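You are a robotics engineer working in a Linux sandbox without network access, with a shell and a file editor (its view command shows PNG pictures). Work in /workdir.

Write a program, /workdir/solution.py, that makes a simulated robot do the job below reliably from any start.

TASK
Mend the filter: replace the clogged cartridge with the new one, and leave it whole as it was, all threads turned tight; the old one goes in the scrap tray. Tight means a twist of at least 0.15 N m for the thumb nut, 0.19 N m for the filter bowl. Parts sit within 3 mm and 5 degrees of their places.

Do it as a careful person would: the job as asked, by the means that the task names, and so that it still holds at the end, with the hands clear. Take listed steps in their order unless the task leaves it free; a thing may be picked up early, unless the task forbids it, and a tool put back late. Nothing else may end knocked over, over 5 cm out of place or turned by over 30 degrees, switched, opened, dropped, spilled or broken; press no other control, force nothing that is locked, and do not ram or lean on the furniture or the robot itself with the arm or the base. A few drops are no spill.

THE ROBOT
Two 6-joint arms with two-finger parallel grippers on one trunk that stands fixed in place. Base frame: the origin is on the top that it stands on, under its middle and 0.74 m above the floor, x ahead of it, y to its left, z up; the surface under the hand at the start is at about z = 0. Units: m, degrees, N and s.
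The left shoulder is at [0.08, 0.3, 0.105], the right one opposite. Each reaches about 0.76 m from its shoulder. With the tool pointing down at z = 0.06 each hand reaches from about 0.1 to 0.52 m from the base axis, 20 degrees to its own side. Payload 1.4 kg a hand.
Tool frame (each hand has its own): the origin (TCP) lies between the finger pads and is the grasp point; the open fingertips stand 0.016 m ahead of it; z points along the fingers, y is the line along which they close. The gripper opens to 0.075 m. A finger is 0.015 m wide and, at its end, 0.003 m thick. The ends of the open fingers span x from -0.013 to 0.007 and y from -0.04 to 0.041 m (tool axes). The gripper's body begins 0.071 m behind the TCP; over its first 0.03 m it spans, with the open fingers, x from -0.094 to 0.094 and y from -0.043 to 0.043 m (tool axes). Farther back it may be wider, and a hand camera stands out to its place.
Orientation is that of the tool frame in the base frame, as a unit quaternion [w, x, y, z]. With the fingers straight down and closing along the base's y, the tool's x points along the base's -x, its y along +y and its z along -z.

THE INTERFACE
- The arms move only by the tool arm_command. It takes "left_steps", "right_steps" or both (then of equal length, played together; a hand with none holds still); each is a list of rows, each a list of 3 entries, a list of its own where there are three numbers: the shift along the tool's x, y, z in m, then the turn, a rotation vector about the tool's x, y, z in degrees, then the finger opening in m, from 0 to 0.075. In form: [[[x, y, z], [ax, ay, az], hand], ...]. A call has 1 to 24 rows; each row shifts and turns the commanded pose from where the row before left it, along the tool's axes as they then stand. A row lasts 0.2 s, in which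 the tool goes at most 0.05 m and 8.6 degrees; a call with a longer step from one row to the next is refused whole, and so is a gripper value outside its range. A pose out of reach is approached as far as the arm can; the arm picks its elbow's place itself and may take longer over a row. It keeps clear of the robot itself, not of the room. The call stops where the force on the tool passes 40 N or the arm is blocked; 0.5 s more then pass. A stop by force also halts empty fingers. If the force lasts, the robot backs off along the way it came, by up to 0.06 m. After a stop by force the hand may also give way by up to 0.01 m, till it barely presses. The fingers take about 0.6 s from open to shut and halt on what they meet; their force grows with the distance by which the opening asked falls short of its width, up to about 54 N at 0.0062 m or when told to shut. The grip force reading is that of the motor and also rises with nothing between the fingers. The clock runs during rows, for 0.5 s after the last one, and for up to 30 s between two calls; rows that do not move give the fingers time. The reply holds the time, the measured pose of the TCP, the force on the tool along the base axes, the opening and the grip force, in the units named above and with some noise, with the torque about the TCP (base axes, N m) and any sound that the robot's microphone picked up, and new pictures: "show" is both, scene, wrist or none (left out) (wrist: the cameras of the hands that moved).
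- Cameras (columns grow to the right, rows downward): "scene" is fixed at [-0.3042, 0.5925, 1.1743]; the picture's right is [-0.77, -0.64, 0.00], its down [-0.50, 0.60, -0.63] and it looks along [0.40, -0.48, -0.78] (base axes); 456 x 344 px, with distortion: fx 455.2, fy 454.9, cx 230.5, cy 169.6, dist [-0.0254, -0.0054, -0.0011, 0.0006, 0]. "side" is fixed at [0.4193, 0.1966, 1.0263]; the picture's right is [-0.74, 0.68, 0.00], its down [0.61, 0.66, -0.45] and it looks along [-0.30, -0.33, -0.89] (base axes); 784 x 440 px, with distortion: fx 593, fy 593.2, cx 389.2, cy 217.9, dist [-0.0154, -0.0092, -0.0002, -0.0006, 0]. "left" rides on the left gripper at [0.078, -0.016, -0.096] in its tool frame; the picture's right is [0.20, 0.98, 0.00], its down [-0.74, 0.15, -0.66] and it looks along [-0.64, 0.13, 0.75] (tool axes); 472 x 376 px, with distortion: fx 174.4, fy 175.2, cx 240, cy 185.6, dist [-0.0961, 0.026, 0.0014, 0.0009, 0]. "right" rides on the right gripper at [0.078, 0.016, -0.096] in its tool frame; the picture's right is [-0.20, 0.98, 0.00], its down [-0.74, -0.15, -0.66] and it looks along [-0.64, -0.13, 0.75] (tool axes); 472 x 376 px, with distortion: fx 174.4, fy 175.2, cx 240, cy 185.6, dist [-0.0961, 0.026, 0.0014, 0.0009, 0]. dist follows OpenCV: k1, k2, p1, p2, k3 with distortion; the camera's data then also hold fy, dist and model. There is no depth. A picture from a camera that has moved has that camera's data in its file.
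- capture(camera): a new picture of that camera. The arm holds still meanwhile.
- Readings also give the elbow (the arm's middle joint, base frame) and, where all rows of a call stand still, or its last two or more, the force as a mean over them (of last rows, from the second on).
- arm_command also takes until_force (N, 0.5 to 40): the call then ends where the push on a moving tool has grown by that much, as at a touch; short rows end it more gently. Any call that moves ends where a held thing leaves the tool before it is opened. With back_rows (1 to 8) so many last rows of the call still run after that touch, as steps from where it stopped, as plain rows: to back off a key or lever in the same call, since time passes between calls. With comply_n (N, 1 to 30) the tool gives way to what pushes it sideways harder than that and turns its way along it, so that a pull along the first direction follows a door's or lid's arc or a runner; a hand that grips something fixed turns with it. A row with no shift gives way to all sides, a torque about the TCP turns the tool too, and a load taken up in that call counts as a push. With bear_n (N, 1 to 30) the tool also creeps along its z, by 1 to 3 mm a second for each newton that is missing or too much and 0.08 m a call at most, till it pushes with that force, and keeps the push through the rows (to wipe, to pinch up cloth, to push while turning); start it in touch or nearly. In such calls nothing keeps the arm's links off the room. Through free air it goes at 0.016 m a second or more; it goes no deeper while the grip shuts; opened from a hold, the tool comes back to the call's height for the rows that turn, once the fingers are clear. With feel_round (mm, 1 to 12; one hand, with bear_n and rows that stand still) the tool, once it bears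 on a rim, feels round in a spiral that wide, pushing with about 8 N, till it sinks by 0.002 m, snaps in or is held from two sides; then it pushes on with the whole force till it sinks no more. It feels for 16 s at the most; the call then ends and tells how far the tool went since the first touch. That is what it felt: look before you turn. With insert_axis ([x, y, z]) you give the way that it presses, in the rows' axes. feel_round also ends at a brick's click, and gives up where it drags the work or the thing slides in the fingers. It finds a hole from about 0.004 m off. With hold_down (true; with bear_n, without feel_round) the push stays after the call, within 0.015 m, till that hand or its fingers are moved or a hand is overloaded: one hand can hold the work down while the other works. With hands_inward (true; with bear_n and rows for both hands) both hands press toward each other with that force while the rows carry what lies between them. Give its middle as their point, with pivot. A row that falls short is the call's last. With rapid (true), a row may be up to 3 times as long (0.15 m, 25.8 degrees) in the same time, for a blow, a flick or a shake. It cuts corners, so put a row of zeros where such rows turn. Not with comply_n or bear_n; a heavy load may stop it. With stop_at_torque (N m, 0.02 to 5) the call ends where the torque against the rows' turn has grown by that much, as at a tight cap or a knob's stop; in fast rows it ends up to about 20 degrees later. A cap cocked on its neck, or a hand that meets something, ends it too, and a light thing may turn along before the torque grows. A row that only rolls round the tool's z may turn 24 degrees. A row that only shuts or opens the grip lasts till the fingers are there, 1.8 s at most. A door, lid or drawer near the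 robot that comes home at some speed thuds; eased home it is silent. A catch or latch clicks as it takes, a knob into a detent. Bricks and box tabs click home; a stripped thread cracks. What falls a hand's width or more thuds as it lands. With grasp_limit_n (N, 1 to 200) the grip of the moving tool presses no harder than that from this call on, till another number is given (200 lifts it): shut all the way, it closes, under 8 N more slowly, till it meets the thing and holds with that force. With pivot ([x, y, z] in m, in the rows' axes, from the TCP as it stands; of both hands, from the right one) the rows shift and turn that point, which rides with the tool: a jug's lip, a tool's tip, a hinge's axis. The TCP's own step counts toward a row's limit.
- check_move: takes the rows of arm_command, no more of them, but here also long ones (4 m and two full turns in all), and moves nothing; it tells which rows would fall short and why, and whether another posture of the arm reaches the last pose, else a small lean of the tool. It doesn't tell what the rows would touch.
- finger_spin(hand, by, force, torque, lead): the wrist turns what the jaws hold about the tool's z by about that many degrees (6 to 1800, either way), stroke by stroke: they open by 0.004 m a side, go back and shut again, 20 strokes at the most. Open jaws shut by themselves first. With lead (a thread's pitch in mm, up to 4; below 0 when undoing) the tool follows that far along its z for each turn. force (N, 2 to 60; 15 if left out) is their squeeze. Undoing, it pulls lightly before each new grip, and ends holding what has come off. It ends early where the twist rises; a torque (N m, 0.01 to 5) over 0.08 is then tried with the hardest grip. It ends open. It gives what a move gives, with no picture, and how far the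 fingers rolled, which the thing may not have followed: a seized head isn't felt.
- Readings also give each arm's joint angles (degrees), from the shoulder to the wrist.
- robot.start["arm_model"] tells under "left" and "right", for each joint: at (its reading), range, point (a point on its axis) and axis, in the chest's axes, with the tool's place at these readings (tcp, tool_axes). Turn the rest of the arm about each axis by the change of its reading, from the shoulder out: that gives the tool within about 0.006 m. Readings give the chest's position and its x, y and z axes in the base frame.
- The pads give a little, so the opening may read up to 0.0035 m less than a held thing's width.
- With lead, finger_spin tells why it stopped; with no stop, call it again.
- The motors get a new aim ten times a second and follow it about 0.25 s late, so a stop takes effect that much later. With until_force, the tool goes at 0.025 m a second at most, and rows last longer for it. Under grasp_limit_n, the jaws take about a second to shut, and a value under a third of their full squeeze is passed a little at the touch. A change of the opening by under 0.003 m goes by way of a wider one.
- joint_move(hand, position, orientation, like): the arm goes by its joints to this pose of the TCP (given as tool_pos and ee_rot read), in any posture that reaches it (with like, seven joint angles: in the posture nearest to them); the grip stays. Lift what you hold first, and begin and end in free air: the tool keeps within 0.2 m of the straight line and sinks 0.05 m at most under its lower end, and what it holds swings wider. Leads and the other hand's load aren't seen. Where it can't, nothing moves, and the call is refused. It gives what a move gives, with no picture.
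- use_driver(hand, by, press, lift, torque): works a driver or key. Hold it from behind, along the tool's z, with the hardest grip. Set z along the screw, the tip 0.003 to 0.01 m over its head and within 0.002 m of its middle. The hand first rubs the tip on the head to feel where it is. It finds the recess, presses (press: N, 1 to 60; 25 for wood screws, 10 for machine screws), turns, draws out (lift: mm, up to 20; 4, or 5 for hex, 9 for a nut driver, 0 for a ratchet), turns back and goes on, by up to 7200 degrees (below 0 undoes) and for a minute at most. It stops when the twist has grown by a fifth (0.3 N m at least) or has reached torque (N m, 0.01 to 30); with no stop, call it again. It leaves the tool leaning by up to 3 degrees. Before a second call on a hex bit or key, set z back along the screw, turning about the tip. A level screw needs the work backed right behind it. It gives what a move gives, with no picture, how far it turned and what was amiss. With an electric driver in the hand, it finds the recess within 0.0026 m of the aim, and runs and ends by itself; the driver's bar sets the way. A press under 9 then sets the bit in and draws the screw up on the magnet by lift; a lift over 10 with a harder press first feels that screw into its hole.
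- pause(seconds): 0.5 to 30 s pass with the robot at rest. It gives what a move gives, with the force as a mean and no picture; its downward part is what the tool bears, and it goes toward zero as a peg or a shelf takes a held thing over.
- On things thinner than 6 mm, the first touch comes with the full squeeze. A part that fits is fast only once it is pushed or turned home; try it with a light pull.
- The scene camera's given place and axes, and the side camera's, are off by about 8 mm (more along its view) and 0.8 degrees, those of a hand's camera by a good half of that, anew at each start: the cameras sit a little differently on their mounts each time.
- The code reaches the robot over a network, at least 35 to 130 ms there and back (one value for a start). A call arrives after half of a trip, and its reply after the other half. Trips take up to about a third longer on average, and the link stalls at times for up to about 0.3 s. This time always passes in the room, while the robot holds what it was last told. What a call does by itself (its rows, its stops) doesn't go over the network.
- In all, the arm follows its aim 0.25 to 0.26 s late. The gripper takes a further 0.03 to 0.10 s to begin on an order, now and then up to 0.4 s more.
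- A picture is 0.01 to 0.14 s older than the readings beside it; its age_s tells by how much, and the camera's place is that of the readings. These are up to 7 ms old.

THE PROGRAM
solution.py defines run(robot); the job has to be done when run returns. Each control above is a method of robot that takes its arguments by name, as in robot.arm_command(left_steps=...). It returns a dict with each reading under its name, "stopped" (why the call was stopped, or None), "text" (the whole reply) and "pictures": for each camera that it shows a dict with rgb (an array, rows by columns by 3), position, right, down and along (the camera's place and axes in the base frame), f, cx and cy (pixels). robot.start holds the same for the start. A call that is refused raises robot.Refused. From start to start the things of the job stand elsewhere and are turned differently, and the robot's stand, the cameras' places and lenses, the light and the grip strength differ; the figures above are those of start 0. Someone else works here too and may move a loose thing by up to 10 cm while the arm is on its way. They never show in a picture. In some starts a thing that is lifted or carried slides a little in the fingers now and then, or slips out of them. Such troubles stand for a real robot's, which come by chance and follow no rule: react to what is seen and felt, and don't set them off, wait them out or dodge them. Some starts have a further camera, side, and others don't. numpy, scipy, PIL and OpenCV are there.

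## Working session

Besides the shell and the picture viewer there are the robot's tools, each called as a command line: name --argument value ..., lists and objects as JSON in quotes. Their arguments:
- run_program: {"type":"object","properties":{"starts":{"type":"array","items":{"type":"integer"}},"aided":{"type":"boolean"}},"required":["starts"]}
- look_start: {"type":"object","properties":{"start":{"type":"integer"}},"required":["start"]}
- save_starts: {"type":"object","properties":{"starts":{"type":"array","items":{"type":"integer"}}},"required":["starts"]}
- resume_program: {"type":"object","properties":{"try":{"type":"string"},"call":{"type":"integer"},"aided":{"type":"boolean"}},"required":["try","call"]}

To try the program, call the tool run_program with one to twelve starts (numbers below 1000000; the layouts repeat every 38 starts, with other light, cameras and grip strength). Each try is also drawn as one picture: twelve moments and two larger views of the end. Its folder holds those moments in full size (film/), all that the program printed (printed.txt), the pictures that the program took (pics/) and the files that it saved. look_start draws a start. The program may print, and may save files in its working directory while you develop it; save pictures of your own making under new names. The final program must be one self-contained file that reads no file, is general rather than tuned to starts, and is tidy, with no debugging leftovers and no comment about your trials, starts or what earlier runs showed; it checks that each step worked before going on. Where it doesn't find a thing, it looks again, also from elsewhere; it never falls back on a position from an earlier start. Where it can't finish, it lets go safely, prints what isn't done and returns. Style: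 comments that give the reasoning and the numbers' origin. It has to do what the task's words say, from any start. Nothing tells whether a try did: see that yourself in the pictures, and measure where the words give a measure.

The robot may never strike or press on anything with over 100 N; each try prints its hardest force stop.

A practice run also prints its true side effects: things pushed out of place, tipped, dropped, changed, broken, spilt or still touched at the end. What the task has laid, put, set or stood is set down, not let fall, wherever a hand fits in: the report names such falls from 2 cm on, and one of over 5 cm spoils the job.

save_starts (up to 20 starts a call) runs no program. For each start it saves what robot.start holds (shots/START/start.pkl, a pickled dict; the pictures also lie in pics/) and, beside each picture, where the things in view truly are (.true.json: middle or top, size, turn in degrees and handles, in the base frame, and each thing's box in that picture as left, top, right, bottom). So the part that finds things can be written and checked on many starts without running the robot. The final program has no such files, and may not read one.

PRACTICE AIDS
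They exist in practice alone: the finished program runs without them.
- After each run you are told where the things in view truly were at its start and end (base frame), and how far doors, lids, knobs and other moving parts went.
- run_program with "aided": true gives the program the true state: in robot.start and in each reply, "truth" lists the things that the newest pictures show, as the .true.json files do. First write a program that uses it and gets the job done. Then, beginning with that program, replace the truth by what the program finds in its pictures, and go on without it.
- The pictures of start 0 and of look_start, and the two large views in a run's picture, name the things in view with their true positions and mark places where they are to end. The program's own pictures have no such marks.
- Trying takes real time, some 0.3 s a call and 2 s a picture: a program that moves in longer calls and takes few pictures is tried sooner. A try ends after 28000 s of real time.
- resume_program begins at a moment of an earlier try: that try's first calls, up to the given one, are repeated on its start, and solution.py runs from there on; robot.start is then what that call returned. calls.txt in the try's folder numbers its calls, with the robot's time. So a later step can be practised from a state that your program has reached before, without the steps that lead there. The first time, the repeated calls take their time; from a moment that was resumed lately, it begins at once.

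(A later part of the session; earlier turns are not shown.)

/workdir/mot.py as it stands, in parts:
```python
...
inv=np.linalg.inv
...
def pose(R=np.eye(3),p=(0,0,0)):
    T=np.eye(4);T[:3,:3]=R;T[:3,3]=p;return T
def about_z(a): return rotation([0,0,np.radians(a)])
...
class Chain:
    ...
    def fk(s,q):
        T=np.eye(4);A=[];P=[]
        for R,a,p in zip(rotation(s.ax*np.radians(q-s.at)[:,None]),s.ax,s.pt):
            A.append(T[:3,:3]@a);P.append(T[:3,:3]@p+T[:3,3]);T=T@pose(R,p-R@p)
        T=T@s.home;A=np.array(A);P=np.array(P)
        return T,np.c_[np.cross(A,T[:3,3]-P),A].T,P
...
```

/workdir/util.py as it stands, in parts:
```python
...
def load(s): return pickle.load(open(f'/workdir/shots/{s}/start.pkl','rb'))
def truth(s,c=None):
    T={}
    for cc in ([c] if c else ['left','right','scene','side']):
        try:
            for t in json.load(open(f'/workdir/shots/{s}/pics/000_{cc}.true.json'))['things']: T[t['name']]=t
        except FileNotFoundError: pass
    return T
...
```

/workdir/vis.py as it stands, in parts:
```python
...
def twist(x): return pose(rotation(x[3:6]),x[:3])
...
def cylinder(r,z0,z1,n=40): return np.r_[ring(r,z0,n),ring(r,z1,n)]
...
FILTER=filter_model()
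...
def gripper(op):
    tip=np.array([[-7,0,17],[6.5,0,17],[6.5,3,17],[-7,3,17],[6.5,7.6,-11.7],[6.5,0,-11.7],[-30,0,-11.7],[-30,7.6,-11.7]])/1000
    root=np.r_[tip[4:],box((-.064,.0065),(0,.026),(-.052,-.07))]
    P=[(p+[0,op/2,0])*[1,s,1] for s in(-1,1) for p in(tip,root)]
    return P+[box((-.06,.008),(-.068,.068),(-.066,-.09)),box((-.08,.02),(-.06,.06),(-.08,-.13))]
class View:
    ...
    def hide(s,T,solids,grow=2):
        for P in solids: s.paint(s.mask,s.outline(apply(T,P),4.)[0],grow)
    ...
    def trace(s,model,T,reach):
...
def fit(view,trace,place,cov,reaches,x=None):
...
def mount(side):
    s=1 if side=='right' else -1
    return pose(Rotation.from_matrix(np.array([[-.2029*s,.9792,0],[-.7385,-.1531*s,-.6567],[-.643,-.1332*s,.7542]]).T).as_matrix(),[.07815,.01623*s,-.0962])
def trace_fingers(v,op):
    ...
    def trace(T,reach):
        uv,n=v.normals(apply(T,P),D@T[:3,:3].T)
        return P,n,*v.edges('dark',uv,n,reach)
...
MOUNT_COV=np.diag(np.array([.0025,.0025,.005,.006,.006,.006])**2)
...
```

```bash
cd /workdir && cat efit.py && cat util.py && cat solution.py && cat dev.py
```

```text
from vis import *; from util import sheet,save,truth; import pickle,glob,mot
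np.set_printoptions(suppress=True,linewidth=220,precision=1)
def readpose(r,s):
    w,x,y,z=r[s+'_ee_rot'];return pose(Rotation.from_quat([x,y,z,w]).as_matrix(),r[s+'_tool_pos'])
OUT={};ims=[]
for s in (1,2,4,5,6,9,21,27,30,31,36,37):
    st,L=pickle.load(open(f'runs/014_start{s}/log.pkl','rb'));t=truth(s)['filter bowl']
    F=pose(about_z(t['yaw']),[*t['centre'][:2],0])
    for side in('left','right'):
        items=[(tag,r) for sd,tag,T,r in L if sd==side and r.get('pictures')]
        X0=mount(side);xs=[]
        for tag,r in items:
            v=View(r['pictures'][side]);x,H,q,n=fit(v,trace_fingers(v,.0749),lambda x:inv(X0@twist(x)),MOUNT_COV,(10,8,5,3,2,2));xs.append(np.r_[x*1000,q*100])
        xs=np.array(xs);X=X0@twist(np.median(xs,0)[:6]/1000);print(s,side,'mount',np.median(xs,0),xs.std(0))
        e=np.zeros(6);res=[]
        for k,(tag,r) in enumerate(items):
            v=View(r['pictures'][side]);v.hide(inv(X),gripper(.075));R=readpose(r,side)
            model=[(cylinder(.0275,.042,.126),None)]+FILTER;best=None
            rng=np.random.default_rng(0)
            for trial in range(40 if k==0 else 8):
                x0=e if trial==0 else e+rng.normal(size=6)*np.r_[[.003]*3,[.04 if k==0 else .015]*3]
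                o=fit(v,lambda T,reach:v.trace(model,T,reach),lambda x:inv(R@twist(x)@X)@F,np.diag(np.r_[[.01]*3,[.08]*3]**2),(8,5,3,2,2),x0)
                if best is None or o[2]>best[2]: best=o;dbg=v.dbg
                if o[2]>.7:break
            v.dbg=dbg
            if best[2]>.5: e=best[0]
            res.append((tag,r[side+'_joint angles'],R,*best))
            if k in(0,2): ims.append(draw(v,1)[:300,40:432])
        OUT[s,side]=(mot.Chain(st,side),res,F)
        print('   q',[int(o[5]*100) for o in res])
pickle.dump(OUT,open('efit.pkl','wb'));save(sheet(ims[:16],4),'w')
import pickle,json,numpy as np,cv2
from PIL import Image
def sheet(ims,cols):
    h=max(i.shape[0] for i in ims); w=max(i.shape[1] for i in ims)
    rows=(len(ims)+cols-1)//cols
    S=np.zeros((rows*h,cols*w,3),np.uint8)
    for k,i in enumerate(ims): S[k//cols*h:k//cols*h+i.shape[0],k%cols*w:k%cols*w+i.shape[1]]=i
    return S
def load(s): return pickle.load(open(f'/workdir/shots/{s}/start.pkl','rb'))
def truth(s,c=None):
    T={}
    for cc in ([c] if c else ['left','right','scene','side']):
        try:
            for t in json.load(open(f'/workdir/shots/{s}/pics/000_{cc}.true.json'))['things']: T[t['name']]=t
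        except FileNotFoundError: pass
    return T
def save(a,n): Image.fromarray(a).save(f'/workdir/view/{n}.png')
def crop(im,cx,cy,r,z):
    p=cv2.copyMakeBorder(im,r,r,r,r,cv2.BORDER_CONSTANT)
    cx=int(np.clip(cx,0,im.shape[1]-1));cy=int(np.clip(cy,0,im.shape[0]-1))
    return cv2.resize(p[cy:cy+2*r,cx:cx+2*r],None,fx=z,fy=z,interpolation=cv2.INTER_CUBIC)
def project(c,P):
    P=np.asarray(P,float)-c['position']
    x=P@c['right'];y=P@c['down'];z=P@c['along']
    z=np.where(z<1e-4,1e-4,z);x=x/z;y=y/z
    k1,k2,p1,p2,k3=c['dist'];r2=x*x+y*y;k=1+r2*(k1+r2*(k2+r2*k3))
    return np.stack([c['f']*(x*k+2*p1*x*y+p2*(r2+2*x*x))+c['cx'],c['fy']*(y*k+p1*(r2+2*y*y)+2*p2*x*y)+c['cy']],-1)
def rect(c,ctr,z,half,res):
    g=np.arange(-half,half,res)+res/2
    X,Y=np.meshgrid(-g,-g,indexing='ij')
    uv=project(c,np.stack([X+ctr[0],Y+ctr[1],X*0+z],-1)).astype(np.float32)
    return cv2.remap(c['rgb'],uv[...,0],uv[...,1],cv2.INTER_CUBIC)
import sys; sys.path.insert(0,'/workdir')
from mot import *
def run(robot):
    log=[];H={s:Hand(robot,s,log) for s in('left','right')}
    f=np.array([t for t in robot.start['truth'] if t['name']=='filter bowl'][0]['centre'][:2])
    for s,h in H.items():
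        c=h.chain;az,r,z,t,sp=c.split(h.aim)
        h.go(c.join(az,r-.03,.15,np.radians([0,-10,0]),0))
        h.go(c.join(az,.2,.22,np.radians([0,-15,0]),0))
        h.go(c.join(-40 if s=='left' else 40,.17,.22,np.radians([0,-15,0]),0),'wrist','survey')
    for cam in('scene','side'):
        try: log.append((cam,'fixed',None,robot.capture(camera=cam)))
        except robot.Refused as e: print(e)
    hs=sorted(H.values(),key=lambda h:np.linalg.norm(h.chain.base-f))
    for k,h in enumerate(hs):
        c=h.chain;az,r,_,_,_=c.split(pose(DOWN,[*f,0]))
        def at(az,r,z,spin=0,more=0,tag=''):
            p=c.join(az,r,z,np.zeros(3),0)[:3,3];h.go(c.at_point(p,c.least_lean(p,spin)+more,spin),'wrist',tag)
        at(az,min(r-.05,.35),.19)
        if k==0:
            for spin in(0,55,110,0,-55,-110): at(az,r,.165,spin,tag='over')
            at(az,r,.18,0,15)
            at(az,.2,.18); at(az+30,.22,.14,-45); at(az+30,.22,.18,-45);at(az-30,.22,.18,45); at(az-30,.22,.14,45)
        else:
            at(az,min(r,.45),.18); at(az,.2,.16)
        h.go(c.join(0,.17,.22,np.radians([0,-15,0]),0))
    pickle.dump((robot.start,log),open('log.pkl','wb'))
import numpy as np, pickle, os, sys
from scipy.spatial.transform import Rotation as Rot
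np.set_printoptions(suppress=True,linewidth=200)
LOG=[]
def quat(q): return Rot.from_quat([q[1],q[2],q[3],q[0]]).as_matrix()
def down(yaw,lean=0):
    return Rot.from_euler('z',yaw,degrees=True).as_matrix()@Rot.from_euler('y',-lean,degrees=True).as_matrix()@np.diag([-1.,1,-1])
class H:
    def __init__(s,robot,h):
        s.rb,s.h=robot,h; s.r=robot.start; s.sync(); s.op=s.r[h+'_opening']
    def sync(s): s.p=np.array(s.r[s.h+'_tool_pos']); s.R=quat(s.r[s.h+'_ee_rot'])
    def rep(s,tag,r):
        h=s.h; s.r=r
        extra=[l for l in r['text'].split('\n') if not l.startswith(('left','right_','right j','chest','clock'))]
        R=quat(r[h+'_ee_rot'])
        print(tag,'t',r['clock'],'p',r[h+'_tool_pos'],'err',np.round((np.array(r[h+'_tool_pos'])-s.p)*1000,1),np.round(np.degrees(Rot.from_matrix(R@s.R.T).as_rotvec()),1),'q7',r[h+'_joint angles'][6],'F',r[h+'_contact_force'],'T',r[h+'_ft_torque'],'op',r[h+'_opening'],r[h+'_grip_force'],r['stopped'] or '',extra or '')
        LOG.append((tag,s.p,s.R,r)); pickle.dump(LOG,open('log.pkl','wb'))
        return r
    def go(s,p=None,R=None,op=None,show='none',tag='go',v=0.025,still=1,**kw):
        p=s.p if p is None else np.array(p,float); R=s.R if R is None else R
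        if op is not None: s.op=op
        rv=Rot.from_matrix(s.R.T@R).as_rotvec()
        n=int(min(24-still,max(1,np.ceil(np.linalg.norm(p-s.p)/v),np.ceil(np.degrees(np.linalg.norm(rv))/7))))
        rows=[];Rc=s.R
        for i in range(n):
            rows.append([list(Rc.T@(p-s.p)/n),list(np.degrees(rv/n)),s.op]); Rc=Rc@Rot.from_rotvec(rv/n).as_matrix()
        r=s.rb.arm_command(**{s.h+'_steps':rows+[[[0,0,0],[0,0,0],s.op]]*still},show=show,**kw)
        s.p,s.R=p,R
        return s.rep(tag,r)
    def spin(s,**kw):
        return s.rep('spin %s'%kw,s.rb.finger_spin(hand=s.h,**kw))
    def look(s,names=(),cam=None):
        r=s.rb.capture(camera=cam or s.h); LOG.append(('look',s.p,s.R,r)); pickle.dump(LOG,open('log.pkl','wb'))
        T=r.get('truth',[])
        if isinstance(T,dict): T=T.get('things',T)
        for t in T:
            if t['name'] in names: print('    ',{k:v for k,v in t.items() if k not in('box','size','name')})
        return r
def rows(s,rows_,tag='rows',**kw):
    r=s.rb.arm_command(**{s.h+'_steps':rows_},show='none',**kw)
    for t,w,o in rows_:
        s.p=s.p+s.R@t; s.R=s.R@Rot.from_rotvec(np.radians(w)).as_matrix(); s.op=o
    return s.rep(tag,r)
H.rows=rows
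Z=[0,0,0]
def roll(deg,op,step=24,dz=0):
    n=int(np.ceil(abs(deg)/step)); return [[[0,0,dz/n],[0,0,deg/n],op]]*n
def wait(op,n=1): return [[Z,Z,op]]*n
def servo(s,p,R=None,tol=0.0005,n=5):
    p=np.array(p,float); R=s.R if R is None else R
    for i in range(n):
        e=p-s.r[s.h+'_tool_pos']
        if abs(e).max()<tol: break
        s.go(p=s.p+e,still=0,tag='servo')
H.servo=servo
def tr(r,n):
    return [t for t in r['truth'] if t['name']==n][0]
```

```bash
cd /workdir && cat > ea.py <<'EOF'
from vis import *; import pickle
np.set_printoptions(suppress=True,linewidth=220,precision=1)
D=pickle.load(open('efit.pkl','rb'))
for key in [(1,'left'),(1,'right'),(2,'left'),(2,'right'),(4,'left'),(4,'right'),(9,'left'),(9,'right')]:
    c,res,F=D[key];print(key)
    for tag,q,R,x,H,qual,n in res:
        q=np.array(q)[c.J];T,J,_=c.fk(q)
        w=np.r_[R[:3,:3]@x[:3],R[:3,:3]@x[3:]]
        sd=np.sqrt(np.diag(inv(H+1e-3*np.eye(6))))
        print(f'{tag:7s}',q,'q%.2f'%qual,'dp',w[:3]*1000,'dr',np.degrees(w[3:]),'dq',np.degrees(np.linalg.solve(J,w)),'sd',sd[:3]*1000,np.degrees(sd[3:]),'fk',(T-R)[:3,3]*1000)
EOF
python ea.py
```

```text
(1, 'left')
survey  [ 39.4 -20.8  98.2  87.7  89.8  -0.1] q0.92 dp [ 1.1 10.4 -2.3] dr [2.7 2.3 0.7] dq [-2.3  1.7 -0.7  2.5  0.2 -1.7] sd [2.9 2.2 2. ] [0.6 0.8 0.2] fk [-0.2  0.  -0.1]
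        [57.3 -1.6 90.4 83.4 89.8  0.1] q0.92 dp [ 5.3 14.3 -2.4] dr [3.1 0.8 0.7] dq [-2.   0.6  0.1  2.3  0.8 -1.4] sd [2.3 1.7 0.9] [0.5 0.7 0.2] fk [ 0.1 -0.3 -0.1]
over    [57.2 13.5 79.9 83.9 89.8  0. ] q0.88 dp [ 5.1 14.2 -1.7] dr [2.5 0.  0.6] dq [-1.4 -0.2  0.9  1.4  1.3 -0.9] sd [1.6 1.2 0.5] [0.4 0.6 0.1] fk [0.1 0.  0.1]
over    [50.9 10.3 84.1 83.7 89.8 48.3] q0.91 dp [ 4.8 10.9 -2.3] dr [3.5 1.3 0.4] dq [-1.3  2.  -1.7  3.3  1.2 -1. ] sd [1.2 0.9 0.4] [0.3 0.4 0.1] fk [ 0.1 -0.2  0.3]
over    [ 48.9   3.5  91.9  84.5  90.  101.7] q0.85 dp [ 4.9  9.3 -5.3] dr [3.9 1.6 0.6] dq [-1.2  2.6 -2.   3.3  1.3 -0.6] sd [1.4 1.  0.6] [0.4 0.5 0.1] fk [-0.   0.2 -0.1]
over    [57.3 13.8 79.5 84.6 90.1  0.1] q0.24 dp [ 0.9 -5.5 -1.9] dr [-1.  -3.  -4.2] dq [ 1.9 -1.2  1.6 -2.9  2.  -2.4] sd [5.  3.8 1.5] [1.4 1.7 0.3] fk [ 0.3 -0.1  0.4]
over    [ 63.8  10.6  83.8  84.1  90.3 -48.2] q0.34 dp [  8.8 -13.2  -1.2] dr [-0.2  1.   0.2] dq [-0.9  3.8 -4.3  0.8 -1.  -0.7] sd [4.5 2.3 1.5] [0.8 1.6 0.2] fk [ 0.2 -0.2  0.1]
over    [  65.7    3.5   91.9   84.6   90.2 -101.4] q0.21 dp [-10.8  -1.1  -7.6] dr [-3.6  0.9 -4.4] dq [ 0.6 -4.4  6.1 -4.7 -2.3 -3.8] sd [3.1 1.9 1.5] [0.7 1.2 0.3] fk [ 0.1 -0.1 -0. ]
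        [57.4 -3.1 95.1 67.3 90.2 -0.1] q0.13 dp [ 5.9 -1.4  4.1] dr [-0.7 -4.8 -1.2] dq [ 1.3 -1.8  1.4 -2.7  3.4 -1.2] sd [10.4 11.1  4. ] [3.8 3.7 1.6] fk [-0.5 -0.2 -0.1]
        [ 57.8 -10.2 100.3  83.5  89.9   0.3] q0.35 dp [-12.8   4.9   3.1] dr [-2.8 -4.5 -1.2] dq [ 4.  -6.4  4.1 -2.5  2.6  2.5] sd [6.2 5.5 6. ] [1.8 2.1 0.5] fk [-0.1 -0.2  0.3]
        [ 34.5  -4.5 105.4  79.1  89.8 -37.8] q0.52 dp [ -8.4 -17.2  -4.1] dr [-0.5 -3.  -0.3] dq [ 5.2 -2.   2.5 -3.3  1.3  4.9] sd [2.6 3.4 3.7] [1.3 1.5 0.4] fk [ 0.1 -0.1  0.3]
        [ 34.8  -6.5  97.8  84.6  90.3 -37.5] q0.46 dp [  0.3 -16.3  -4.6] dr [0.6 1.9 0.5] dq [ 2.7  3.6 -2.   0.3 -0.3  3.2] sd [3.7 2.7 3.4] [0.9 1.4 0.3] fk [-0.1  0.   0.1]
        [79.8 -6.7 98.  84.6 89.7 37.4] q0.40 dp [ 7.5  4.5 -4.1] dr [-0.1 -2.  -1.7] dq [-0.5 -1.   1.6 -1.   1.8 -2.3] sd [6.3 6.8 8.5] [2.1 2.2 0.9] fk [ 0.1 -0.1  0.2]
        [ 80.1  -4.6 105.4  78.9  89.7  37.7] q0.36 dp [1.7 5.5 6.2] dr [-1.3 -2.  -2.7] dq [ 0.9 -2.2  0.2  0.4  1.8 -1.7] sd [10.5 10.7 11.8] [4.1 4.2 1.1] fk [ 0.3  0.2 -0. ]
(1, 'right')
survey  [ 39.1 -21.2  98.4  87.4  89.7  -0.4] q0.92 dp [-3.8 -6.7 -2.3] dr [-0.6  2.5 -0.4] dq [-2.1  0.4  0.1  1.8 -1.5 -1.3] sd [3.  2.9 3.6] [0.7 0.7 0.3] fk [0.1 0.  0.3]
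        [65.1 16.5 69.4 83.6 89.7 -0.2] q0.81 dp [  0.9 -13.1  -6.5] dr [-2.   1.3 -0.6] dq [-1.3 -0.9  2.7  0.5 -0.5 -0.6] sd [2.  1.6 0.8] [0.5 0.7 0.2] fk [ 0.2 -0.4 -0.1]
        [65.1 27.2 57.1 83.6 89.7 -0.1] q0.71 dp [  1.4 -15.2  -7.3] dr [-1.5  0.9 -0.4] dq [-1.2 -2.4  5.4 -1.2 -0.4 -0.7] sd [1.7 1.2 0.7] [0.4 0.6 0.1] fk [ 0.   0.1 -0.1]
        [ 65.2  -5.3 101.7  83.3  89.8  -0.1] q0.88 dp [  0.3 -10.9  -3. ] dr [-1.8  1.7 -0.9] dq [-1.8 -0.1  1.2  1.2 -0.8 -0.9] sd [1.6 2.7 3. ] [0.7 0.8 0.4] fk [ 0.   0.1 -0.3]
(2, 'left')
survey  [ 39.9 -21.2  98.4  87.7  89.9  -0.3] q0.92 dp [-1.   3.5  3.2] dr [ 1.8 -2.2 -2. ] dq [ 2.1 -0.7 -0.3  0.5  2.7 -0.7] sd [4.9 4.3 6.4] [1.  1.  0.4] fk [ 0.   0.4 -0.1]
        [62.2 18.4 66.7 82.8 90.   0.1] q0.91 dp [ 2.8 -1.1  0.1] dr [ 1.3 -2.5 -2.3] dq [ 1.1  0.6 -0.9  0.2  2.6 -1.8] sd [2.1 2.  1.4] [0.6 0.7 0.2] fk [ 0.2 -0.1 -0.1]
        [62.2 37.3 41.2 81.4 90.1  0.2] q0.86 dp [ 0.3 -1.5 -1.7] dr [ 1.3 -2.9 -2.5] dq [ 1.2 -0.1  0.7 -0.8  2.5 -2.3] sd [1.3 1.  0.6] [0.3 0.4 0.2] fk [ 0.   0.2 -0.1]
        [ 62.2  -5.6 102.1  83.5  90.1  -0.2] q0.93 dp [2.4 0.6 0.9] dr [ 1.  -2.3 -2.8] dq [ 1.6 -0.  -0.2  0.   2.4 -1.2] sd [1.7 3.1 4.1] [0.7 0.7 0.5] fk [ 0.   0.  -0.2]
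(2, 'right')
survey  [ 39.7 -21.   98.3  87.5  89.4  -0.8] q0.88 dp [-4.9  4.6  4.2] dr [ 1.8 -3.7  2.3] dq [ 3.2 -3.2  1.1 -1.9  1.1  0.6] sd [3.1 2.4 1.7] [0.6 0.8 0.3] fk [-0.2 -0.1 -0.3]
        [43.7 -3.3 91.8 83.6 90.4  0.5] q0.86 dp [-5.6  4.6  1.3] dr [ 2.4 -4.   2.2] dq [ 2.5 -4.2  3.5 -3.8  1.1  0.1] sd [2.1 1.5 0.8] [0.5 0.7 0.2] fk [-0.1  0.1  0.1]
over    [43.9 12.2 81.3 84.4 90.3  0.4] q0.91 dp [-4.4  7.4  0.8] dr [ 2.1 -3.3  2.2] dq [ 2.1 -3.2  3.1 -3.8  0.8 -0.1] sd [1.3 1.  0.4] [0.3 0.4 0.1] fk [ 0.3 -0.3 -0.1]
over    [ 50.2   9.3  85.4  83.6  90.1 -48.4] q0.81 dp [-3.7  7.2  0.4] dr [ 3.1 -2.5  2.2] dq [ 1.5 -3.3  3.4 -4.1 -0.  -0.7] sd [1.6 1.  0.6] [0.4 0.6 0.1] fk [0.  0.3 0.2]
over    [  52.     2.4   93.4   84.3   90.1 -101.6] q0.77 dp [-4.5 11.5  2.3] dr [ 2.1 -1.5  2.2] dq [ 2.  -1.3  0.9 -2.1 -0.1 -0.2] sd [1.4 1.  0.5] [0.3 0.5 0.1] fk [-0.  -0.4 -0.4]
over    [43.8 12.6 81.1 84.5 90.  -0.2] q0.36 dp [ 2.3 -5.6  1.5] dr [-0.3 -0.8  2.2] dq [-0.3 -0.8  0.6 -0.1  0.7 -2.6] sd [4.7 4.  2.2] [1.6 1.8 0.2] fk [ 0.2  0.1 -0.1]
over    [37.1  9.  85.9 83.6 89.8 48.1] q0.30 dp [ -0.8 -13.6   1.4] dr [ 1.8 -2.   2.4] dq [-1.8 -4.1  4.3 -2.8 -0.3 -4.2] sd [3.7 4.2 1.5] [1.6 1.3 0.2] fk [-0.3 -0.1 -0.3]
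over    [ 35.    2.1  93.5  84.2  89.9 101.5] q0.39 dp [-5.6 -7.9  1.1] dr [-1.  -3.8  2.3] dq [ 1.  -3.8  3.3 -2.   3.  -1.3] sd [4.4 2.  1.3] [0.8 1.7 0.3] fk [0.4 0.1 0.3]
        [43.4 -4.5 96.4 67.5 89.6  0.3] q0.33 dp [ 2.  -9.2  8. ] dr [-0.1 -1.2  1.7] dq [-1.3 -1.4 -0.4  1.1 -0.2 -3. ] sd [3.9 3.2 2.6] [1.1 1.4 0.4] fk [ 0.3 -0.2  0.2]
        [ 43.4  -9.8 100.2  83.5  90.2  -0.3] q0.86 dp [-4.2  5.4  1.2] dr [ 2.3 -3.7  2.2] dq [ 2.6 -3.5  2.3 -3.   0.9  0.3] sd [2.1 1.6 1.4] [0.5 0.7 0.2] fk [ 0.3  0.2 -0.3]
        [ 66.5  -4.1 104.8  79.4  90.1  37.7] q0.90 dp [-8.9  8.7 -0.8] dr [ 2.7 -2.7  2.4] dq [ 3.9 -2.   1.4 -3.   1.4  1.5] sd [1.5 1.8 1.7] [0.5 0.5 0.4] fk [ 0.2 -0.1 -0.4]
        [66.3 -6.2 97.9 84.6 89.7 37.4] q0.92 dp [-10.2  10.8   0.1] dr [ 2.4 -3.   2.1] dq [ 4.7 -1.5  0.9 -2.8  1.9  2.4] sd [1.9 2.2 1.9] [0.5 0.6 0.4] fk [-0.  -0.2 -0.2]
        [ 21.2  -6.1  97.3  84.8  90.5 -37.5] q0.88 dp [-1.6  3.4  0.1] dr [ 1.6 -3.9  2.3] dq [ 1.1 -4.   3.2 -3.4 -0.2 -1.3] sd [1.6 1.7 1.8] [0.5 0.6 0.2] fk [ 0.2 -0.1  0.2]
        [ 20.9  -4.4 105.1  79.3  90.3 -37.8] q0.89 dp [-1.2  4.1  0.2] dr [ 1.2 -4.   2.2] dq [ 1.5 -3.9  3.  -3.3  0.3 -0.7] sd [1.2 1.3 1.7] [0.5 0.6 0.2] fk [-0.2 -0.4 -0.5]
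(4, 'left')
survey  [ 39.5 -21.4  98.5  87.1  89.9   0.2] q0.99 dp [ 0.9 18.1 -0.7] dr [ 3.6  3.3 -1.5] dq [-4.2  2.  -1.5  4.3 -0.9 -5.8] sd [3.3 3.  3.6] [0.7 0.9 0.3] fk [0.1 0.  0.1]
        [54.8 12.  75.4 82.2 89.7 -0.2] q0.91 dp [ 5.5 21.  -2.2] dr [ 4.1  1.9 -1.7] dq [-2.4  1.  -0.8  4.2  0.  -4.2] sd [2.4 1.8 0.9] [0.6 0.8 0.2] fk [ 0.   0.2 -0.1]
over    [54.9 24.8 63.7 83.  90.  -0.2] q0.86 dp [ 4.6 20.7 -2.1] dr [ 3.9  1.5 -1.8] dq [-1.8  0.7 -0.4  3.8  0.5 -3.7] sd [1.4 1.1 0.6] [0.4 0.5 0.1] fk [-0.1  0.   0.3]
over    [49.5 23.  67.7 83.5 89.5 49.2] q0.35 dp [ 3.8 18.3 10.4] dr [ 2.8  4.5 -2.4] dq [-2.9  3.5 -7.1  8.6 -2.2 -5.1] sd [2.2 1.6 1.6] [0.6 0.8 0.3] fk [-0.   0.1 -0.2]
over    [ 47.9  15.5  78.6  82.3  89.4 102.9] q0.18 dp [-16.4  -5.4  -1.3] dr [-4.5  6.6  2.4] dq [-1.  -1.3  3.3 -0.9 -7.8  1.8] sd [32.9 18.1  5.9] [ 6.1 11.9  0.9] fk [ 0.3  0.2 -0.6]
over    [54.8 25.3 63.7 83.1 89.8  0.3] q0.87 dp [ 4.2 20.5 -2.6] dr [ 4.1  1.5 -1.8] dq [-1.7  0.8 -0.3  3.8  0.7 -3.6] sd [1.5 1.1 0.6] [0.4 0.6 0.1] fk [ 0.2 -0.1  0.1]
over    [ 60.4  23.5  67.   84.   90.4 -49.3] q0.11 dp [ 7.7  6.2 -1.2] dr [ 7.4 -8.8 -5.9] dq [ 3.7  0.5  1.2  0.4 11.  -3.3] sd [6.9 5.5 3.5] [2.1 2.6 0.7] fk [ 0.4 -0.3 -0.2]
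over    [  62.    15.5   78.5   82.4   90.4 -102.9] q0.12 dp [15.2 -2.   4. ] dr [-2.3 -8.5  3. ] dq [ 1.2 -3.4  5.2 -7.8  6.6  3.7] sd [ 8.4 16.7  8.2] [5.9 2.7 1. ] fk [-0.1  0.2 -0.5]
        [55.1  8.3 84.1 62.9 90.2  0. ] q0.87 dp [ 4.8 19.9 -7.7] dr [ 4.7  1.7 -2.3] dq [-2.1  1.3 -0.9  4.4 -0.6 -4.5] sd [1.3 1.  0.6] [0.3 0.5 0.2] fk [ 0.2 -0.1  0.2]
        [ 54.9 -10.1 100.1  83.7  89.8   0.2] q0.89 dp [ 4.5 20.4 -0.5] dr [ 4.2  2.  -1.8] dq [-3.1  1.  -0.4  3.9  0.3 -5. ] sd [2.3 3.  3.3] [0.8 0.9 0.4] fk [ 0.  -0.3 -0.2]
        [ 32.4  -4.6 105.   79.4  90.1 -37.5] q0.87 dp [-1.7 11.6  2.1] dr [ 3.2  2.9 -1.4] dq [-1.1  2.  -1.6  3.8  1.1 -2.5] sd [4.1 5.1 9.7] [1.3 1.9 0.9] fk [-0.   0.2 -0. ]
        [ 32.4  -6.3  98.2  84.5  90.4 -37.5] q0.89 dp [-0.3 11.4 -0. ] dr [ 3.1  3.2 -1.3] dq [-1.5  2.4 -1.6  3.6  0.7 -2.9] sd [ 5.8  6.3 10.9] [1.6 2.4 0.8] fk [-0.2  0.1 -0.3]
        [77.6 -6.1 97.4 84.5 89.7 37.3] q0.29 dp [-5.9  3.9 -0.7] dr [ 4.1  4.  -4.3] dq [-0.5  3.6 -2.3  3.6 -3.4 -4.6] sd [15.3 40.2 23.4] [7.5 5.  5.3] fk [ 0.1  0.2 -0.2]
        [ 77.8  -4.5 105.2  79.1  89.6  37.8] q0.40 dp [ 8.9 -2.4 -1.9] dr [ 4.9 -1.  -1.8] dq [-0.3  5.2 -3.9  3.3  2.  -2.1] sd [ 5.5 16.6  9.6] [3.9 2.3 2.4] fk [ 0.1 -0.2  0.2]
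(4, 'right')
survey  [ 39.8 -20.8  98.3  87.5  89.8   0.1] q0.91 dp [-2.4 -5.  -0.2] dr [-0.6  0.2 -1.2] dq [-0.4 -0.5  0.3  0.8  0.5  0.7] sd [3.  2.8 3.3] [0.6 0.8 0.3] fk [-0.4  0.  -0.1]
        [54.9 12.  75.3 82.6 89.9  0.1] q0.87 dp [-0.9 -6.  -1.8] dr [-0.7 -0.2 -1.1] dq [-0.2 -1.   1.6 -0.2  0.7  0.7] sd [2.2 1.6 0.9] [0.5 0.7 0.2] fk [ 0.2  0.2 -0. ]
        [55.  23.5 62.2 83.8 90.   0.1] q0.88 dp [-0.8 -5.9 -2. ] dr [-0.7 -0.3 -1.2] dq [-0.2 -1.2  2.2 -0.6  0.8  0.9] sd [1.5 1.1 0.5] [0.4 0.5 0.1] fk [ 0.1 -0.2  0.1]
        [ 55.1  -5.2 101.5  83.6  89.9   0.1] q0.88 dp [-0.2 -4.7 -0.6] dr [-0.8 -0.5 -1.3] dq [-0.2 -0.6  0.7  0.2  0.8  1. ] sd [1.7 2.5 3.3] [0.7 0.9 0.4] fk [-0.  -0.1 -0.2]
(9, 'left')
survey  [ 40.3 -21.3  98.6  87.5  89.9  -0.1] q0.93 dp [-5.9 -3.5  3.8] dr [-2.6 -0.2 -2. ] dq [ 0.3 -1.7  0.2 -0.4 -2.2 -1.2] sd [3.1 3.  3.2] [0.7 0.8 0.3] fk [-0.5  0.1  0.2]
        [55.  11.5 76.  82.3 90.1  0.2] q0.91 dp [-5.  -4.3  1.2] dr [-2.5  0.5 -1.7] dq [ 0.3 -1.5  1.5 -1.8 -2.1 -1.1] sd [2.  1.5 0.7] [0.5 0.6 0.2] fk [-0.2 -0.   0.1]
over    [55.1 24.7 64.3 82.9 90.1  0.2] q0.90 dp [-5.5 -4.3  0.3] dr [-2.8  0.2 -1.6] dq [ 0.3 -2.3  3.2 -3.1 -2.  -1. ] sd [1.3 0.9 0.5] [0.3 0.5 0.1] fk [ 0.1 -0.1  0.6]
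over    [49.6 23.3 67.3 83.7 89.5 49.1] q0.92 dp [-6.7 -4.6  1.3] dr [-2.7  0.1 -1.9] dq [ 0.5 -2.1  2.9 -2.8 -2.  -1.2] sd [1.2 0.9 0.4] [0.3 0.5 0.1] fk [-0.4 -0.3 -0.2]
over    [ 48.1  15.3  78.7  82.4  89.6 102.7] q0.88 dp [-7.4 -7.6  1.6] dr [-1.9 -0.2 -1.7] dq [ 1.1 -1.1  1.4 -1.9 -1.2 -0.5] sd [1.9 1.3 0.6] [0.5 0.7 0.2] fk [-0.3  0.2 -0.1]
over    [55.  25.3 63.6 83.3 89.8  0.2] q0.46 dp [-3.5 23.3  3.9] dr [-8.8  0.7 -2. ] dq [ -3.9 -13.4  18.4 -11.8  -6.3  -5.1] sd [2.  1.5 0.7] [0.5 0.7 0.2] fk [-0.3 -0.3 -0.2]
over    [ 60.4  23.2  67.4  83.5  90.3 -49.3] q0.50 dp [-4.4 10.1 -2.2] dr [-2.6  0.9 -1.4] dq [-1.1 -5.2  7.5 -4.2 -2.3 -2.2] sd [1.9 1.2 0.6] [0.5 0.7 0.2] fk [-0.  -0.3  0.2]
over    [  62.    15.2   79.    82.1   90.6 -102.9] q0.33 dp [ 12.2   3.3 -13.3] dr [ 1.5  8.9 -1.8] dq [-5.6  5.5 -5.8  5.7 -7.6 -6.9] sd [3.5 5.6 2.3] [2.5 1.3 0.5] fk [-0.1  0.1  0.4]
        [55.1  8.4 84.1 63.1 90.2 -0.2] q0.89 dp [-5.8 -5.   2.6] dr [-1.8  0.2 -2.5] dq [ 0.5 -1.   0.9 -1.2 -1.9 -1.4] sd [1.2 0.9 0.6] [0.3 0.4 0.1] fk [-0.4  0.  -0. ]
        [ 55.  -10.2 100.5  83.4  90.   -0.1] q0.91 dp [-7.2 -5.3  1.1] dr [-2.7  0.6 -1.9] dq [ 0.9 -1.6  0.9 -1.2 -2.1 -0.7] sd [2.  2.4 2.7] [0.6 0.7 0.3] fk [-0.2 -0.4  0. ]
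        [ 32.3  -4.  104.9  79.2  90.2 -37.7] q0.90 dp [-5.1 -0.2  3.9] dr [-3.1 -0.3 -1.2] dq [-0.8 -2.7  1.1 -0.3 -2.5 -2.1] sd [3.3 4.6 8.3] [1.1 1.7 0.8] fk [ 0.1 -0.4  0.2]
        [ 32.3  -5.8  97.6  84.8  90.3 -37.7] q0.90 dp [-3.1 -2.8 -1.2] dr [-3.4 -0.6 -1.4] dq [-0.7 -2.4  2.  -1.9 -2.7 -1.9] sd [4.2 5.2 5.6] [1.4 1.6 0.6] fk [-0.3 -0.2 -0.1]
        [77.8 -6.5 98.  84.7 89.7 37.7] q0.93 dp [-7.2 -2.9 -0.1] dr [-2.6  2.3 -1.9] dq [ 0.  -1.4  1.4 -2.1 -3.  -1.7] sd [4.1 7.3 8.3] [1.5 1.5 1. ] fk [-0.1  0.  -0. ]
        [ 78.   -4.3 105.1  79.2  89.9  38. ] q0.91 dp [-6.4 -3.3 -1.8] dr [-2.8  2.8 -2.2] dq [-0.3 -1.4  1.8 -2.6 -3.3 -2.4] sd [3.4 6.1 7.6] [1.5 1.5 1. ] fk [-0.3  0.   0.2]
(9, 'right')
survey  [ 39.4 -21.4  98.4  87.5  89.5  -0.3] q0.91 dp [-3.7 -2.2 -0.1] dr [-0.4  0.5 -0.5] dq [ 0.2 -0.3  0.1  0.8  0.1  0.6] sd [3.1 2.8 3.2] [0.6 0.8 0.3] fk [-0.2 -0.1  0.1]
        [54.8 11.8 75.4 82.5 89.9 -0.2] q0.88 dp [-2.7 -4.4 -2.8] dr [-0.3  0.  -0.7] dq [-0.  -1.2  2.1 -0.7  0.3  0.7] sd [2.1 1.5 0.8] [0.5 0.6 0.2] fk [-0.1 -0.3 -0.1]
        [54.9 24.  61.4 84.3 89.8 -0.1] q0.86 dp [-2.2 -4.4 -2.9] dr [-0.1 -0.  -0.7] dq [-0.1 -1.5  2.9 -1.3  0.2  0.6] sd [1.5 1.1 0.5] [0.4 0.5 0.1] fk [ 0. -0. -0.]
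        [ 54.9  -5.4 101.4  83.7  89.9  -0.3] q0.88 dp [-2.3 -2.8 -1.5] dr [-0.4 -0.1 -0.6] dq [ 0.2 -0.6  0.9 -0.1  0.4  0.8] sd [1.5 2.3 2.9] [0.6 0.7 0.4] fk [-0.1  0.  -0.1]
```

```bash
cd /workdir && cat > efit2.py <<'EOF'
from vis import *; from util import sheet,save,truth; import pickle,glob,mot
np.set_printoptions(suppress=True,linewidth=220,precision=1)
def readpose(r,s):
    w,x,y,z=r[s+'_ee_rot'];return pose(Rotation.from_quat([x,y,z,w]).as_matrix(),r[s+'_tool_pos'])
OUT={}
for s in (1,2,4,5,6,9,21,27,30,31,36,37):
    st,L=pickle.load(open(f'runs/014_start{s}/log.pkl','rb'));t=truth(s)['filter bowl']
    F=pose(about_z(t['yaw']),[*t['centre'][:2],0])
    for side in('left','right'):
        c=mot.Chain(st,side)
        items=[(tag,r) for sd,tag,T,r in L if sd==side and r.get('pictures')]
        X0=mount(side);xs=[]
        for tag,r in items[:4]:
            v=View(r['pictures'][side]);x,H,q,n=fit(v,trace_fingers(v,.0749),lambda x:inv(X0@twist(x)),MOUNT_COV,(10,8,5,3,2,2));xs.append(np.r_[x*1000,q*100])
        xs=np.array(xs);X=X0@twist(np.median(xs,0)[:6]/1000)
        res=[];m=np.zeros(6);C=np.eye(6)*np.radians(2.5)**2
        for k,(tag,r) in enumerate(items):
            v=View(r['pictures'][side]);v.hide(inv(X),gripper(.075));R=readpose(r,side)
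            _,J,_=c.fk(np.array(r[side+'_joint angles'])[c.J]);J=np.r_[R[:3,:3].T@J[:3],R[:3,:3].T@J[3:]]
            Q=np.diag(np.r_[[.0015]*3,[.008]*3]**2)
            e=J@m;S=J@C@J.T+Q
            model=[(cylinder(.0275,.042,.126),None)]+FILTER;best=None
            rng=np.random.default_rng(0)
            for trial in range(40):
                x0=e if trial==0 else rng.multivariate_normal(e,S)
                o=fit(v,lambda T,reach:v.trace(model,T,reach),lambda x:inv(R@twist(x)@X)@F,np.diag(np.r_[[.02]*3,[.1]*3]**2),(8,5,3,2,2),x0)
                if best is None or o[2]>best[2]: best=o
                if o[2]>.7:break
            if best[2]>.6:
                N=inv(best[1]/.3**2+1e-3*np.eye(6))+Q
                K=C@J.T@inv(J@C@J.T+N);m=m+K@(best[0]-e);C=C-K@J@C
            res.append((tag,r[side+'_joint angles'],R,*best,r[side+'_contact_force'],r[side+'_ft_torque']))
        OUT[s,side]=(c,res,F)
        print(s,side,np.degrees(m),'   q',[int(o[5]*100) for o in res])
pickle.dump(OUT,open('efit.pkl','wb'))
EOF
time python efit2.py
```

```text
1 left [-1.9  1.  -0.2  2.4  0.9 -1.3]    q [92, 92, 88, 91, 84, 89, 92, 90, 89, 91, 98, 98, 89, 87]
1 right [-1.5 -0.3  1.5  1.2 -0.8 -0.7]    q [91, 81, 71, 87]
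2 left [ 1.1  0.3 -0.5  0.2  2.3 -1.9]    q [91, 91, 85, 93]
2 right [ 2.4 -2.7  2.1 -3.   0.9  0.1]    q [88, 85, 91, 81, 76, 91, 89, 86, 83, 85, 90, 90, 87, 89]
4 left [-2.   1.2 -0.9  4.2  0.6 -3.9]    q [98, 91, 86, 91, 89, 86, 92, 87, 86, 89, 86, 91, 88, 88]
4 right [-0.3 -0.6  0.9  0.2  0.7  0.8]    q [90, 87, 87, 87]
5 left [ 0.1 -1.   1.7 -0.4  0.   3.1]    q [91, 89, 87, 93]
5 right [ 4.  -1.   0.8 -2.9  3.   3.1]    q [89, 85, 91, 89, 80, 87, 87, 84, 83, 87, 85, 87, 87, 84]
6 left [-0.3  0.7 -0.2  1.4  0.7  0.2]    q [88, 91, 93, 89, 80, 92, 92, 87, 89, 87, 91, 92, 87, 88]
6 right [ 1.8 -0.7  0.9 -2.7  1.8  2.2]    q [71, 85, 75, 74]
9 left [ 0.3 -1.4  1.4 -1.7 -2.2 -1.2]    q [91, 91, 90, 91, 87, 88, 90, 82, 89, 90, 91, 90, 91, 90]
9 right [-0.  -0.6  1.1 -0.   0.2  0.6]    q [91, 88, 85, 88]
21 left [ 5.1 -3.4  2.3 -5.1  0.9  6.6]    q [86, 85, 91, 87, 81, 87, 78, 81, 86, 86, 83, 87, 88, 84]
21 right [-0.4 -0.6  1.   0.5 -0.1 -3.8]    q [91, 79, 73, 91]
27 left [-0.4 -0.4  0.9  1.3  2.1  1.3]    q [95, 89, 86, 93]
27 right [ 1.5 -1.2  1.1 -1.3  1.8  1.6]    q [88, 84, 89, 86, 80, 89, 87, 83, 83, 84, 94, 92, 91, 94]
30 left [ 0.8 -1.2  1.5 -1.4  0.6  1. ]    q [92, 91, 91, 89, 85, 92, 87, 82, 86, 88, 92, 96, 93, 90]
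30 right [ 2.  -2.5  2.4 -3.4  1.6  4.3]    q [90, 82, 86, 88]
31 left [ 2.3 -0.6  0.4 -2.   1.1 -2.8]    q [89, 88, 83, 82, 81, 83, 87, 77, 83, 87, 88, 87, 87, 84]
31 right [ 0.7 -1.3  1.4 -1.   1.4  0.6]    q [90, 85, 83, 84]
36 left [ 0.1 -0.4  0.6  0.1 -0.3  0.9]    q [88, 93, 88, 91]
36 right [-0.4 -0.2  0.2  0.7 -0.1  1.1]    q [91, 89, 90, 82, 80, 90, 91, 87, 82, 89, 85, 91, 84, 85]
37 left [-0.8  0.8 -0.5  1.5 -1.  -4.5]    q [86, 91, 89, 84, 71, 91, 93, 85, 86, 88, 92, 92, 90, 85]
37 right [ 0.8 -0.8  1.4 -1.7  0.3  2.2]    q [92, 91, 84, 92]
real	0m17.194s
user	0m17.108s
sys	0m0.177s
```

```bash
cd /workdir && cat > ea2.py <<'EOF'
from vis import *; import pickle
from scipy.optimize import minimize
np.set_printoptions(suppress=True,linewidth=220,precision=2)
D=pickle.load(open('efit.pkl','rb'))
def skew(p): return np.array([[0,-p[2],p[1]],[p[2],0,-p[0]],[-p[1],p[0],0]])
G=[]
for key,(c,res,F) in D.items():
    g=dict(y=[],N=[],off=[],gain=[],sag=[],tool=[],base=[],filt=[],back=[],Js=[],link=[]);prev=None
    for tag,q,R,x,H,qual,n,f,tq in res:
        q=np.array(q)[c.J];T,J,P=c.fk(q);B=np.kron(np.eye(2),R[:3,:3].T)
        # gravity torque: hand 1 kg near the wrist, forearm 1 kg, upper arm 1 kg
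        A=J[3:].T;cm=[(1,(P[1]+P[2])/2,1.),(2,(P[2]+P[3])/2,1.),(4,P[4],.7),(5,T[:3,3]-T[:3,2]*.1,.8)]
        tau=np.array([sum(A[j]@np.cross(p-P[j],[0,0,-9.8*m]) for k,p,m in cm if k>=j) for j in range(6)])
        Jt=B@J
        g['y'].append(x);g['N'].append(inv(H+1e-3*np.eye(6)));g['off'].append(Jt);g['gain'].append(Jt*np.radians(q-[50,5,85,83,90,0]))
        g['sag'].append(Jt*tau);g['tool'].append(np.eye(6));g['Js'].append(Jt)
        W=lambda o:B@np.block([[np.eye(3),-skew(T[:3,3]-o)],[np.zeros((3,3)),np.eye(3)]])
        g['base'].append(W(P[0]));g['filt'].append(W(F[:3,3]))
        g['back'].append(Jt*(np.zeros(6) if prev is None else np.clip((q-prev)/1.,-1,1)));prev=q
    G.append(g)
pickle.dump(G,open('G.pkl','wb'))
from scipy.linalg import block_diag
names=['off']*6+['gain']*6+['sag']*6+['tool']*6+['base']*6+['back']*6+['Js']*6+['pix']
def build(g,s):
    d=dict(zip(['off','gain','sag','tool','base','back','Js'],s[:42].reshape(7,6)))
    K=block_diag(*[N*s[42]**2+(J*d['Js']**2)@J.T for N,J in zip(g['N'],g['Js'])])
    for k in('off','gain','sag','tool','base','back'):
        A=np.concatenate(g[k])*d[k];K=K+A@A.T
    A=np.concatenate(g['filt'])*[.0003,.0003,0,0,0,.003];return K+A@A.T
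def nll(ls,show=False):
    s=np.exp(ls);tot=0;M=np.zeros((18,18));b=np.zeros(18)
    for g in G:
        K=build(g,s);L=np.linalg.cholesky(K);y=np.linalg.solve(L,np.concatenate(g['y']))
        A=np.linalg.solve(L,np.c_[np.concatenate(g['sag']),np.concatenate(g['tool']),np.concatenate(g['back'])]);M+=A.T@A;b+=A.T@y
        tot+=.5*y@y+np.log(np.diag(L)).sum()
    mu=np.linalg.solve(M+np.eye(18)*100,b)
    if show: print('mean sag',np.degrees(mu[:6]),'tool',mu[6:9]*1000,np.degrees(mu[9:12]),'back',np.degrees(mu[12:]),'\n sd',np.degrees(np.sqrt(np.diag(inv(M+100*np.eye(18))))))
    return tot-.5*mu@b
s0=np.r_[[.03]*6,[.005]*6,[.001]*6,[.0005]*3,[.003]*3,[.001]*3,[.003]*3,[.001]*6,[.002]*6,.3]
o=minimize(nll,np.log(s0),method='L-BFGS-B',bounds=[(-12,1)]*43,options=dict(maxiter=60));s=np.exp(o.x);print(o.fun,nll(np.log(s0)))
for k,v in zip(['off','gain','sag','tool','base','back','Js'],s[:42].reshape(7,6)): print(k,np.r_[v[:3]*1000,np.degrees(v[3:])] if k in('tool','base') else np.degrees(v))
print(s[42]);nll(o.x,True)
EOF
time OMP_NUM_THREADS=1 python ea2.py
```

```text
-7081.271664991444 -6176.746896818181
off [0.31 0.4  0.01 2.49 1.07 2.04]
gain [0.15 0.01 0.28 0.01 0.29 0.  ]
sag [0.06 0.   0.   0.1  0.08 0.06]
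tool [0.01 0.01 0.86 0.13 0.22 0.04]
base [9.49 2.26 2.48 0.19 0.96 0.29]
back [0. 0. 0. 0. 0. 0.]
Js [0.05 0.12 0.   0.05 0.07 0.03]
0.6439408177354918
mean sag [ 0.    0.07 -0.12  0.79  1.33  1.54] tool [2.25 0.39 3.12] [-0.02 -0.33  0.43] back [-0.11 -0.04  0.01 -0.02  0.03 -0.03] 
 sd [5.73 0.01 0.02 0.06 0.09 1.05 0.01 0.02 0.04 0.05 0.07 0.42 0.01 0.01 0.01 0.01 0.02 0.01]
real	0m41.682s
user	0m41.472s
sys	0m0.104s
```

```bash
cd /workdir && cat > ea3.py <<'EOF'
from vis import *; import pickle
from scipy.linalg import block_diag
np.set_printoptions(suppress=True,linewidth=220,precision=1)
D=pickle.load(open('efit.pkl','rb'));G=pickle.load(open('G.pkl','rb'))
for key,g in zip(D,G):
    if len(g['y'])<10: continue
    N=block_diag(*[N*.6**2+(J*np.radians(.07)**2)@J.T for N,J in zip(g['N'],g['Js'])])
    y=np.concatenate(g['y'])-np.concatenate(g['sag'])@np.radians([0,.07,-.12,.79,1.33,0])-np.concatenate(g['tool'])@np.r_[.00225,0,.0031,0,-.005,0]
    A=np.c_[np.concatenate(g['off']),np.concatenate(g['base'])];s=np.r_[np.radians([.5,.5,.5,2.5,1.2,2]),.009,.003,.003,np.radians([.3,1,.3])]
    W=inv(N);x=np.linalg.solve(A.T@W@A+np.diag(1/s**2),A.T@W@y);r=(y-A@x)
    print(key,'off',np.degrees(x[:6]),'base',x[6:9]*1000,np.degrees(x[9:]),'chi',round(r@W@r/len(r),2),'res',r.reshape(-1,6)[:9].std(0)*[1000,1000,1000,57,57,57])
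EOF
python ea3.py; grep -n -i "filter bowl" runs/014_start4/*.txt | head; ls runs/014_start4; python -c "
from util import *
for s in (1,2,4,5,6,9,21,27,30,31,36,37):
    st=load(s);import pickle
    s2=pickle.load(open(f'runs/014_start{s}/log.pkl','rb'))[0]
    print(s,truth(s)['filter bowl']['centre'],[t['centre'] for t in s2['truth'] if t['name']=='filter bowl'],truth(s)['filter bowl']['yaw'],st['chest position'],st['left_tool_pos'],st['arm_model']['left']['point'][0])
"
```

```text
(1, 'left') off [-0.1  0.1 -0.   4.   0.2  0.5] base [15.6 -0.5 -2.9] [ 0.  -0.9  0. ] chi 1.23 res [1.3 0.6 0.6 0.2 0.6 0.1]
(2, 'right') off [ 0.3 -0.2  0.  -2.7  0.3 -1.8] base [-11.7  -0.7   2.1] [-0.1 -0.6  0.1] chi 1.38 res [1.4 0.6 0.9 0.2 0.5 0.1]
(4, 'left') off [ 0.2 -0.1  0.5  4.7 -0.1 -1.7] base [19.4  3.3 -0.7] [ 0.1 -0.8 -0.1] chi 1.27 res [0.8 1.  0.9 0.2 0.4 0.2]
(5, 'right') off [ 0.6  0.4  0.2 -2.9  2.1  0. ] base [-11.9   1.8   3.3] [ 0.1 -0.9  0.2] chi 1.4 res [0.7 0.7 0.5 0.3 0.3 0.2]
(6, 'left') off [ 0.1  0.8  0.3  2.4 -0.2  0.6] base [ 9.6  2.  -1.1] [ 0.3 -1.6 -0. ] chi 1.03 res [0.8 0.8 0.8 0.2 0.4 0.2]
(9, 'left') off [-0.6 -0.6  0.5 -1.9 -2.7 -2.2] base [-8.   2.6  3.6] [ 0.6 -0.3  0.2] chi 2.01 res [1.2 0.8 0.8 0.2 0.3 0.2]
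(21, 'left') off [ 0.2  0.5 -0.1 -6.  -0.3  1.9] base [-24.5   2.2   5.5] [ 0.4 -0.9 -0.1] chi 1.58 res [1.2 0.8 0.9 0.3 0.4 0.2]
(27, 'right') off [ 0.2 -0.2  0.  -0.5  1.1  0.5] base [-3.2  0.9 -0.2] [ 0.  -0.7  0.1] chi 1.18 res [1.2 0.7 0.5 0.2 0.5 0.1]
(30, 'left') off [-0.   0.   0.6 -1.  -0.4  0.3] base [-1.4  2.   1.6] [ 0.3 -1.2  0. ] chi 1.05 res [0.9 0.6 0.7 0.2 0.3 0.1]
(31, 'left') off [ 0.   0.5  0.1 -1.5  0.2 -5. ] base [-6.2 -3.4  1.9] [-0.3 -1.1 -0. ] chi 1.56 res [1.3 1.  0.5 0.3 0.5 0.1]
(36, 'right') off [ 0.1  0.5 -0.5  2.2 -0.5  1.6] base [ 6.  -1.9 -3.1] [ 0.  -1.2  0. ] chi 1.94 res [0.8 0.7 1.2 0.2 0.3 0.2]
(37, 'left') off [-0.2 -0.   0.1  2.8 -1.3 -4.1] base [10.1 -0.5 -1.9] [-0.  -0.8  0.1] chi 1.53 res [1.3 1.  1.  0.3 0.4 0.2]
calls.txt
film
film.png
log.pkl
pics
printed.txt
solution.py
1 [0.22, 0.05, 0.084] [[0.22, 0.05, 0.084]] -90.0 [0.0, -0.0001, 0.1051] [0.3088, 0.2966, 0.1148] [0.06, 0.3, -0.0409]
2 [0.27, -0.1, 0.084] [[0.27, -0.1, 0.084]] -90.0 [0.0001, -0.0, 0.1049] [0.3978, 0.2967, 0.1187] [0.06, 0.3, -0.0409]
4 [0.27, 0.0, 0.084] [[0.27, 0.0, 0.084]] -90.0 [0.0, 0.0, 0.105] [0.3989, 0.2958, 0.102] [0.06, 0.3, -0.0409]
5 [0.17, -0.05, 0.084] [[0.17, -0.05, 0.084]] -90.0 [0.0001, 0.0, 0.1051] [0.3882, 0.2199, 0.1246] [0.06, 0.3, -0.0409]
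6 [0.332, 0.163, 0.084] [[0.332, 0.163, 0.084]] -135.0 [-0.0, -0.0001, 0.105] [0.3989, 0.2962, 0.114] [0.06, 0.3, -0.0409]
9 [0.27, 0.0, 0.084] [[0.27, 0.0, 0.084]] -90.0 [-0.0001, -0.0001, 0.105] [0.3972, 0.2966, 0.1124] [0.06, 0.3, -0.0409]
21 [0.22, 0.1, 0.084] [[0.22, 0.1, 0.084]] -90.0 [-0.0001, 0.0, 0.105] [0.3972, 0.2967, 0.1183] [0.06, 0.3, -0.0409]
27 [0.22, -0.05, 0.084] [[0.22, -0.05, 0.084]] -90.0 [-0.0001, -0.0002, 0.105] [0.3991, 0.2962, 0.1195] [0.06, 0.3, -0.0409]
30 [0.27, 0.05, 0.084] [[0.27, 0.05, 0.084]] -90.0 [-0.0002, -0.0001, 0.1049] [0.3973, 0.296, 0.1183] [0.06, 0.3, -0.0409]
31 [0.17, 0.05, 0.084] [[0.17, 0.05, 0.084]] -90.0 [-0.0, -0.0001, 0.105] [0.397, 0.2968, 0.1117] [0.06, 0.3, -0.0409]
36 [0.27, -0.2, 0.084] [[0.27, -0.2, 0.084]] -90.0 [0.0003, -0.0001, 0.1051] [0.3977, 0.2962, 0.1131] [0.06, 0.3, -0.0409]
37 [0.332, 0.163, 0.084] [[0.332, 0.163, 0.084]] -135.0 [-0.0001, 0.0002, 0.105] [0.3989, 0.296, 0.1122] [0.06, 0.3, -0.0409]
```

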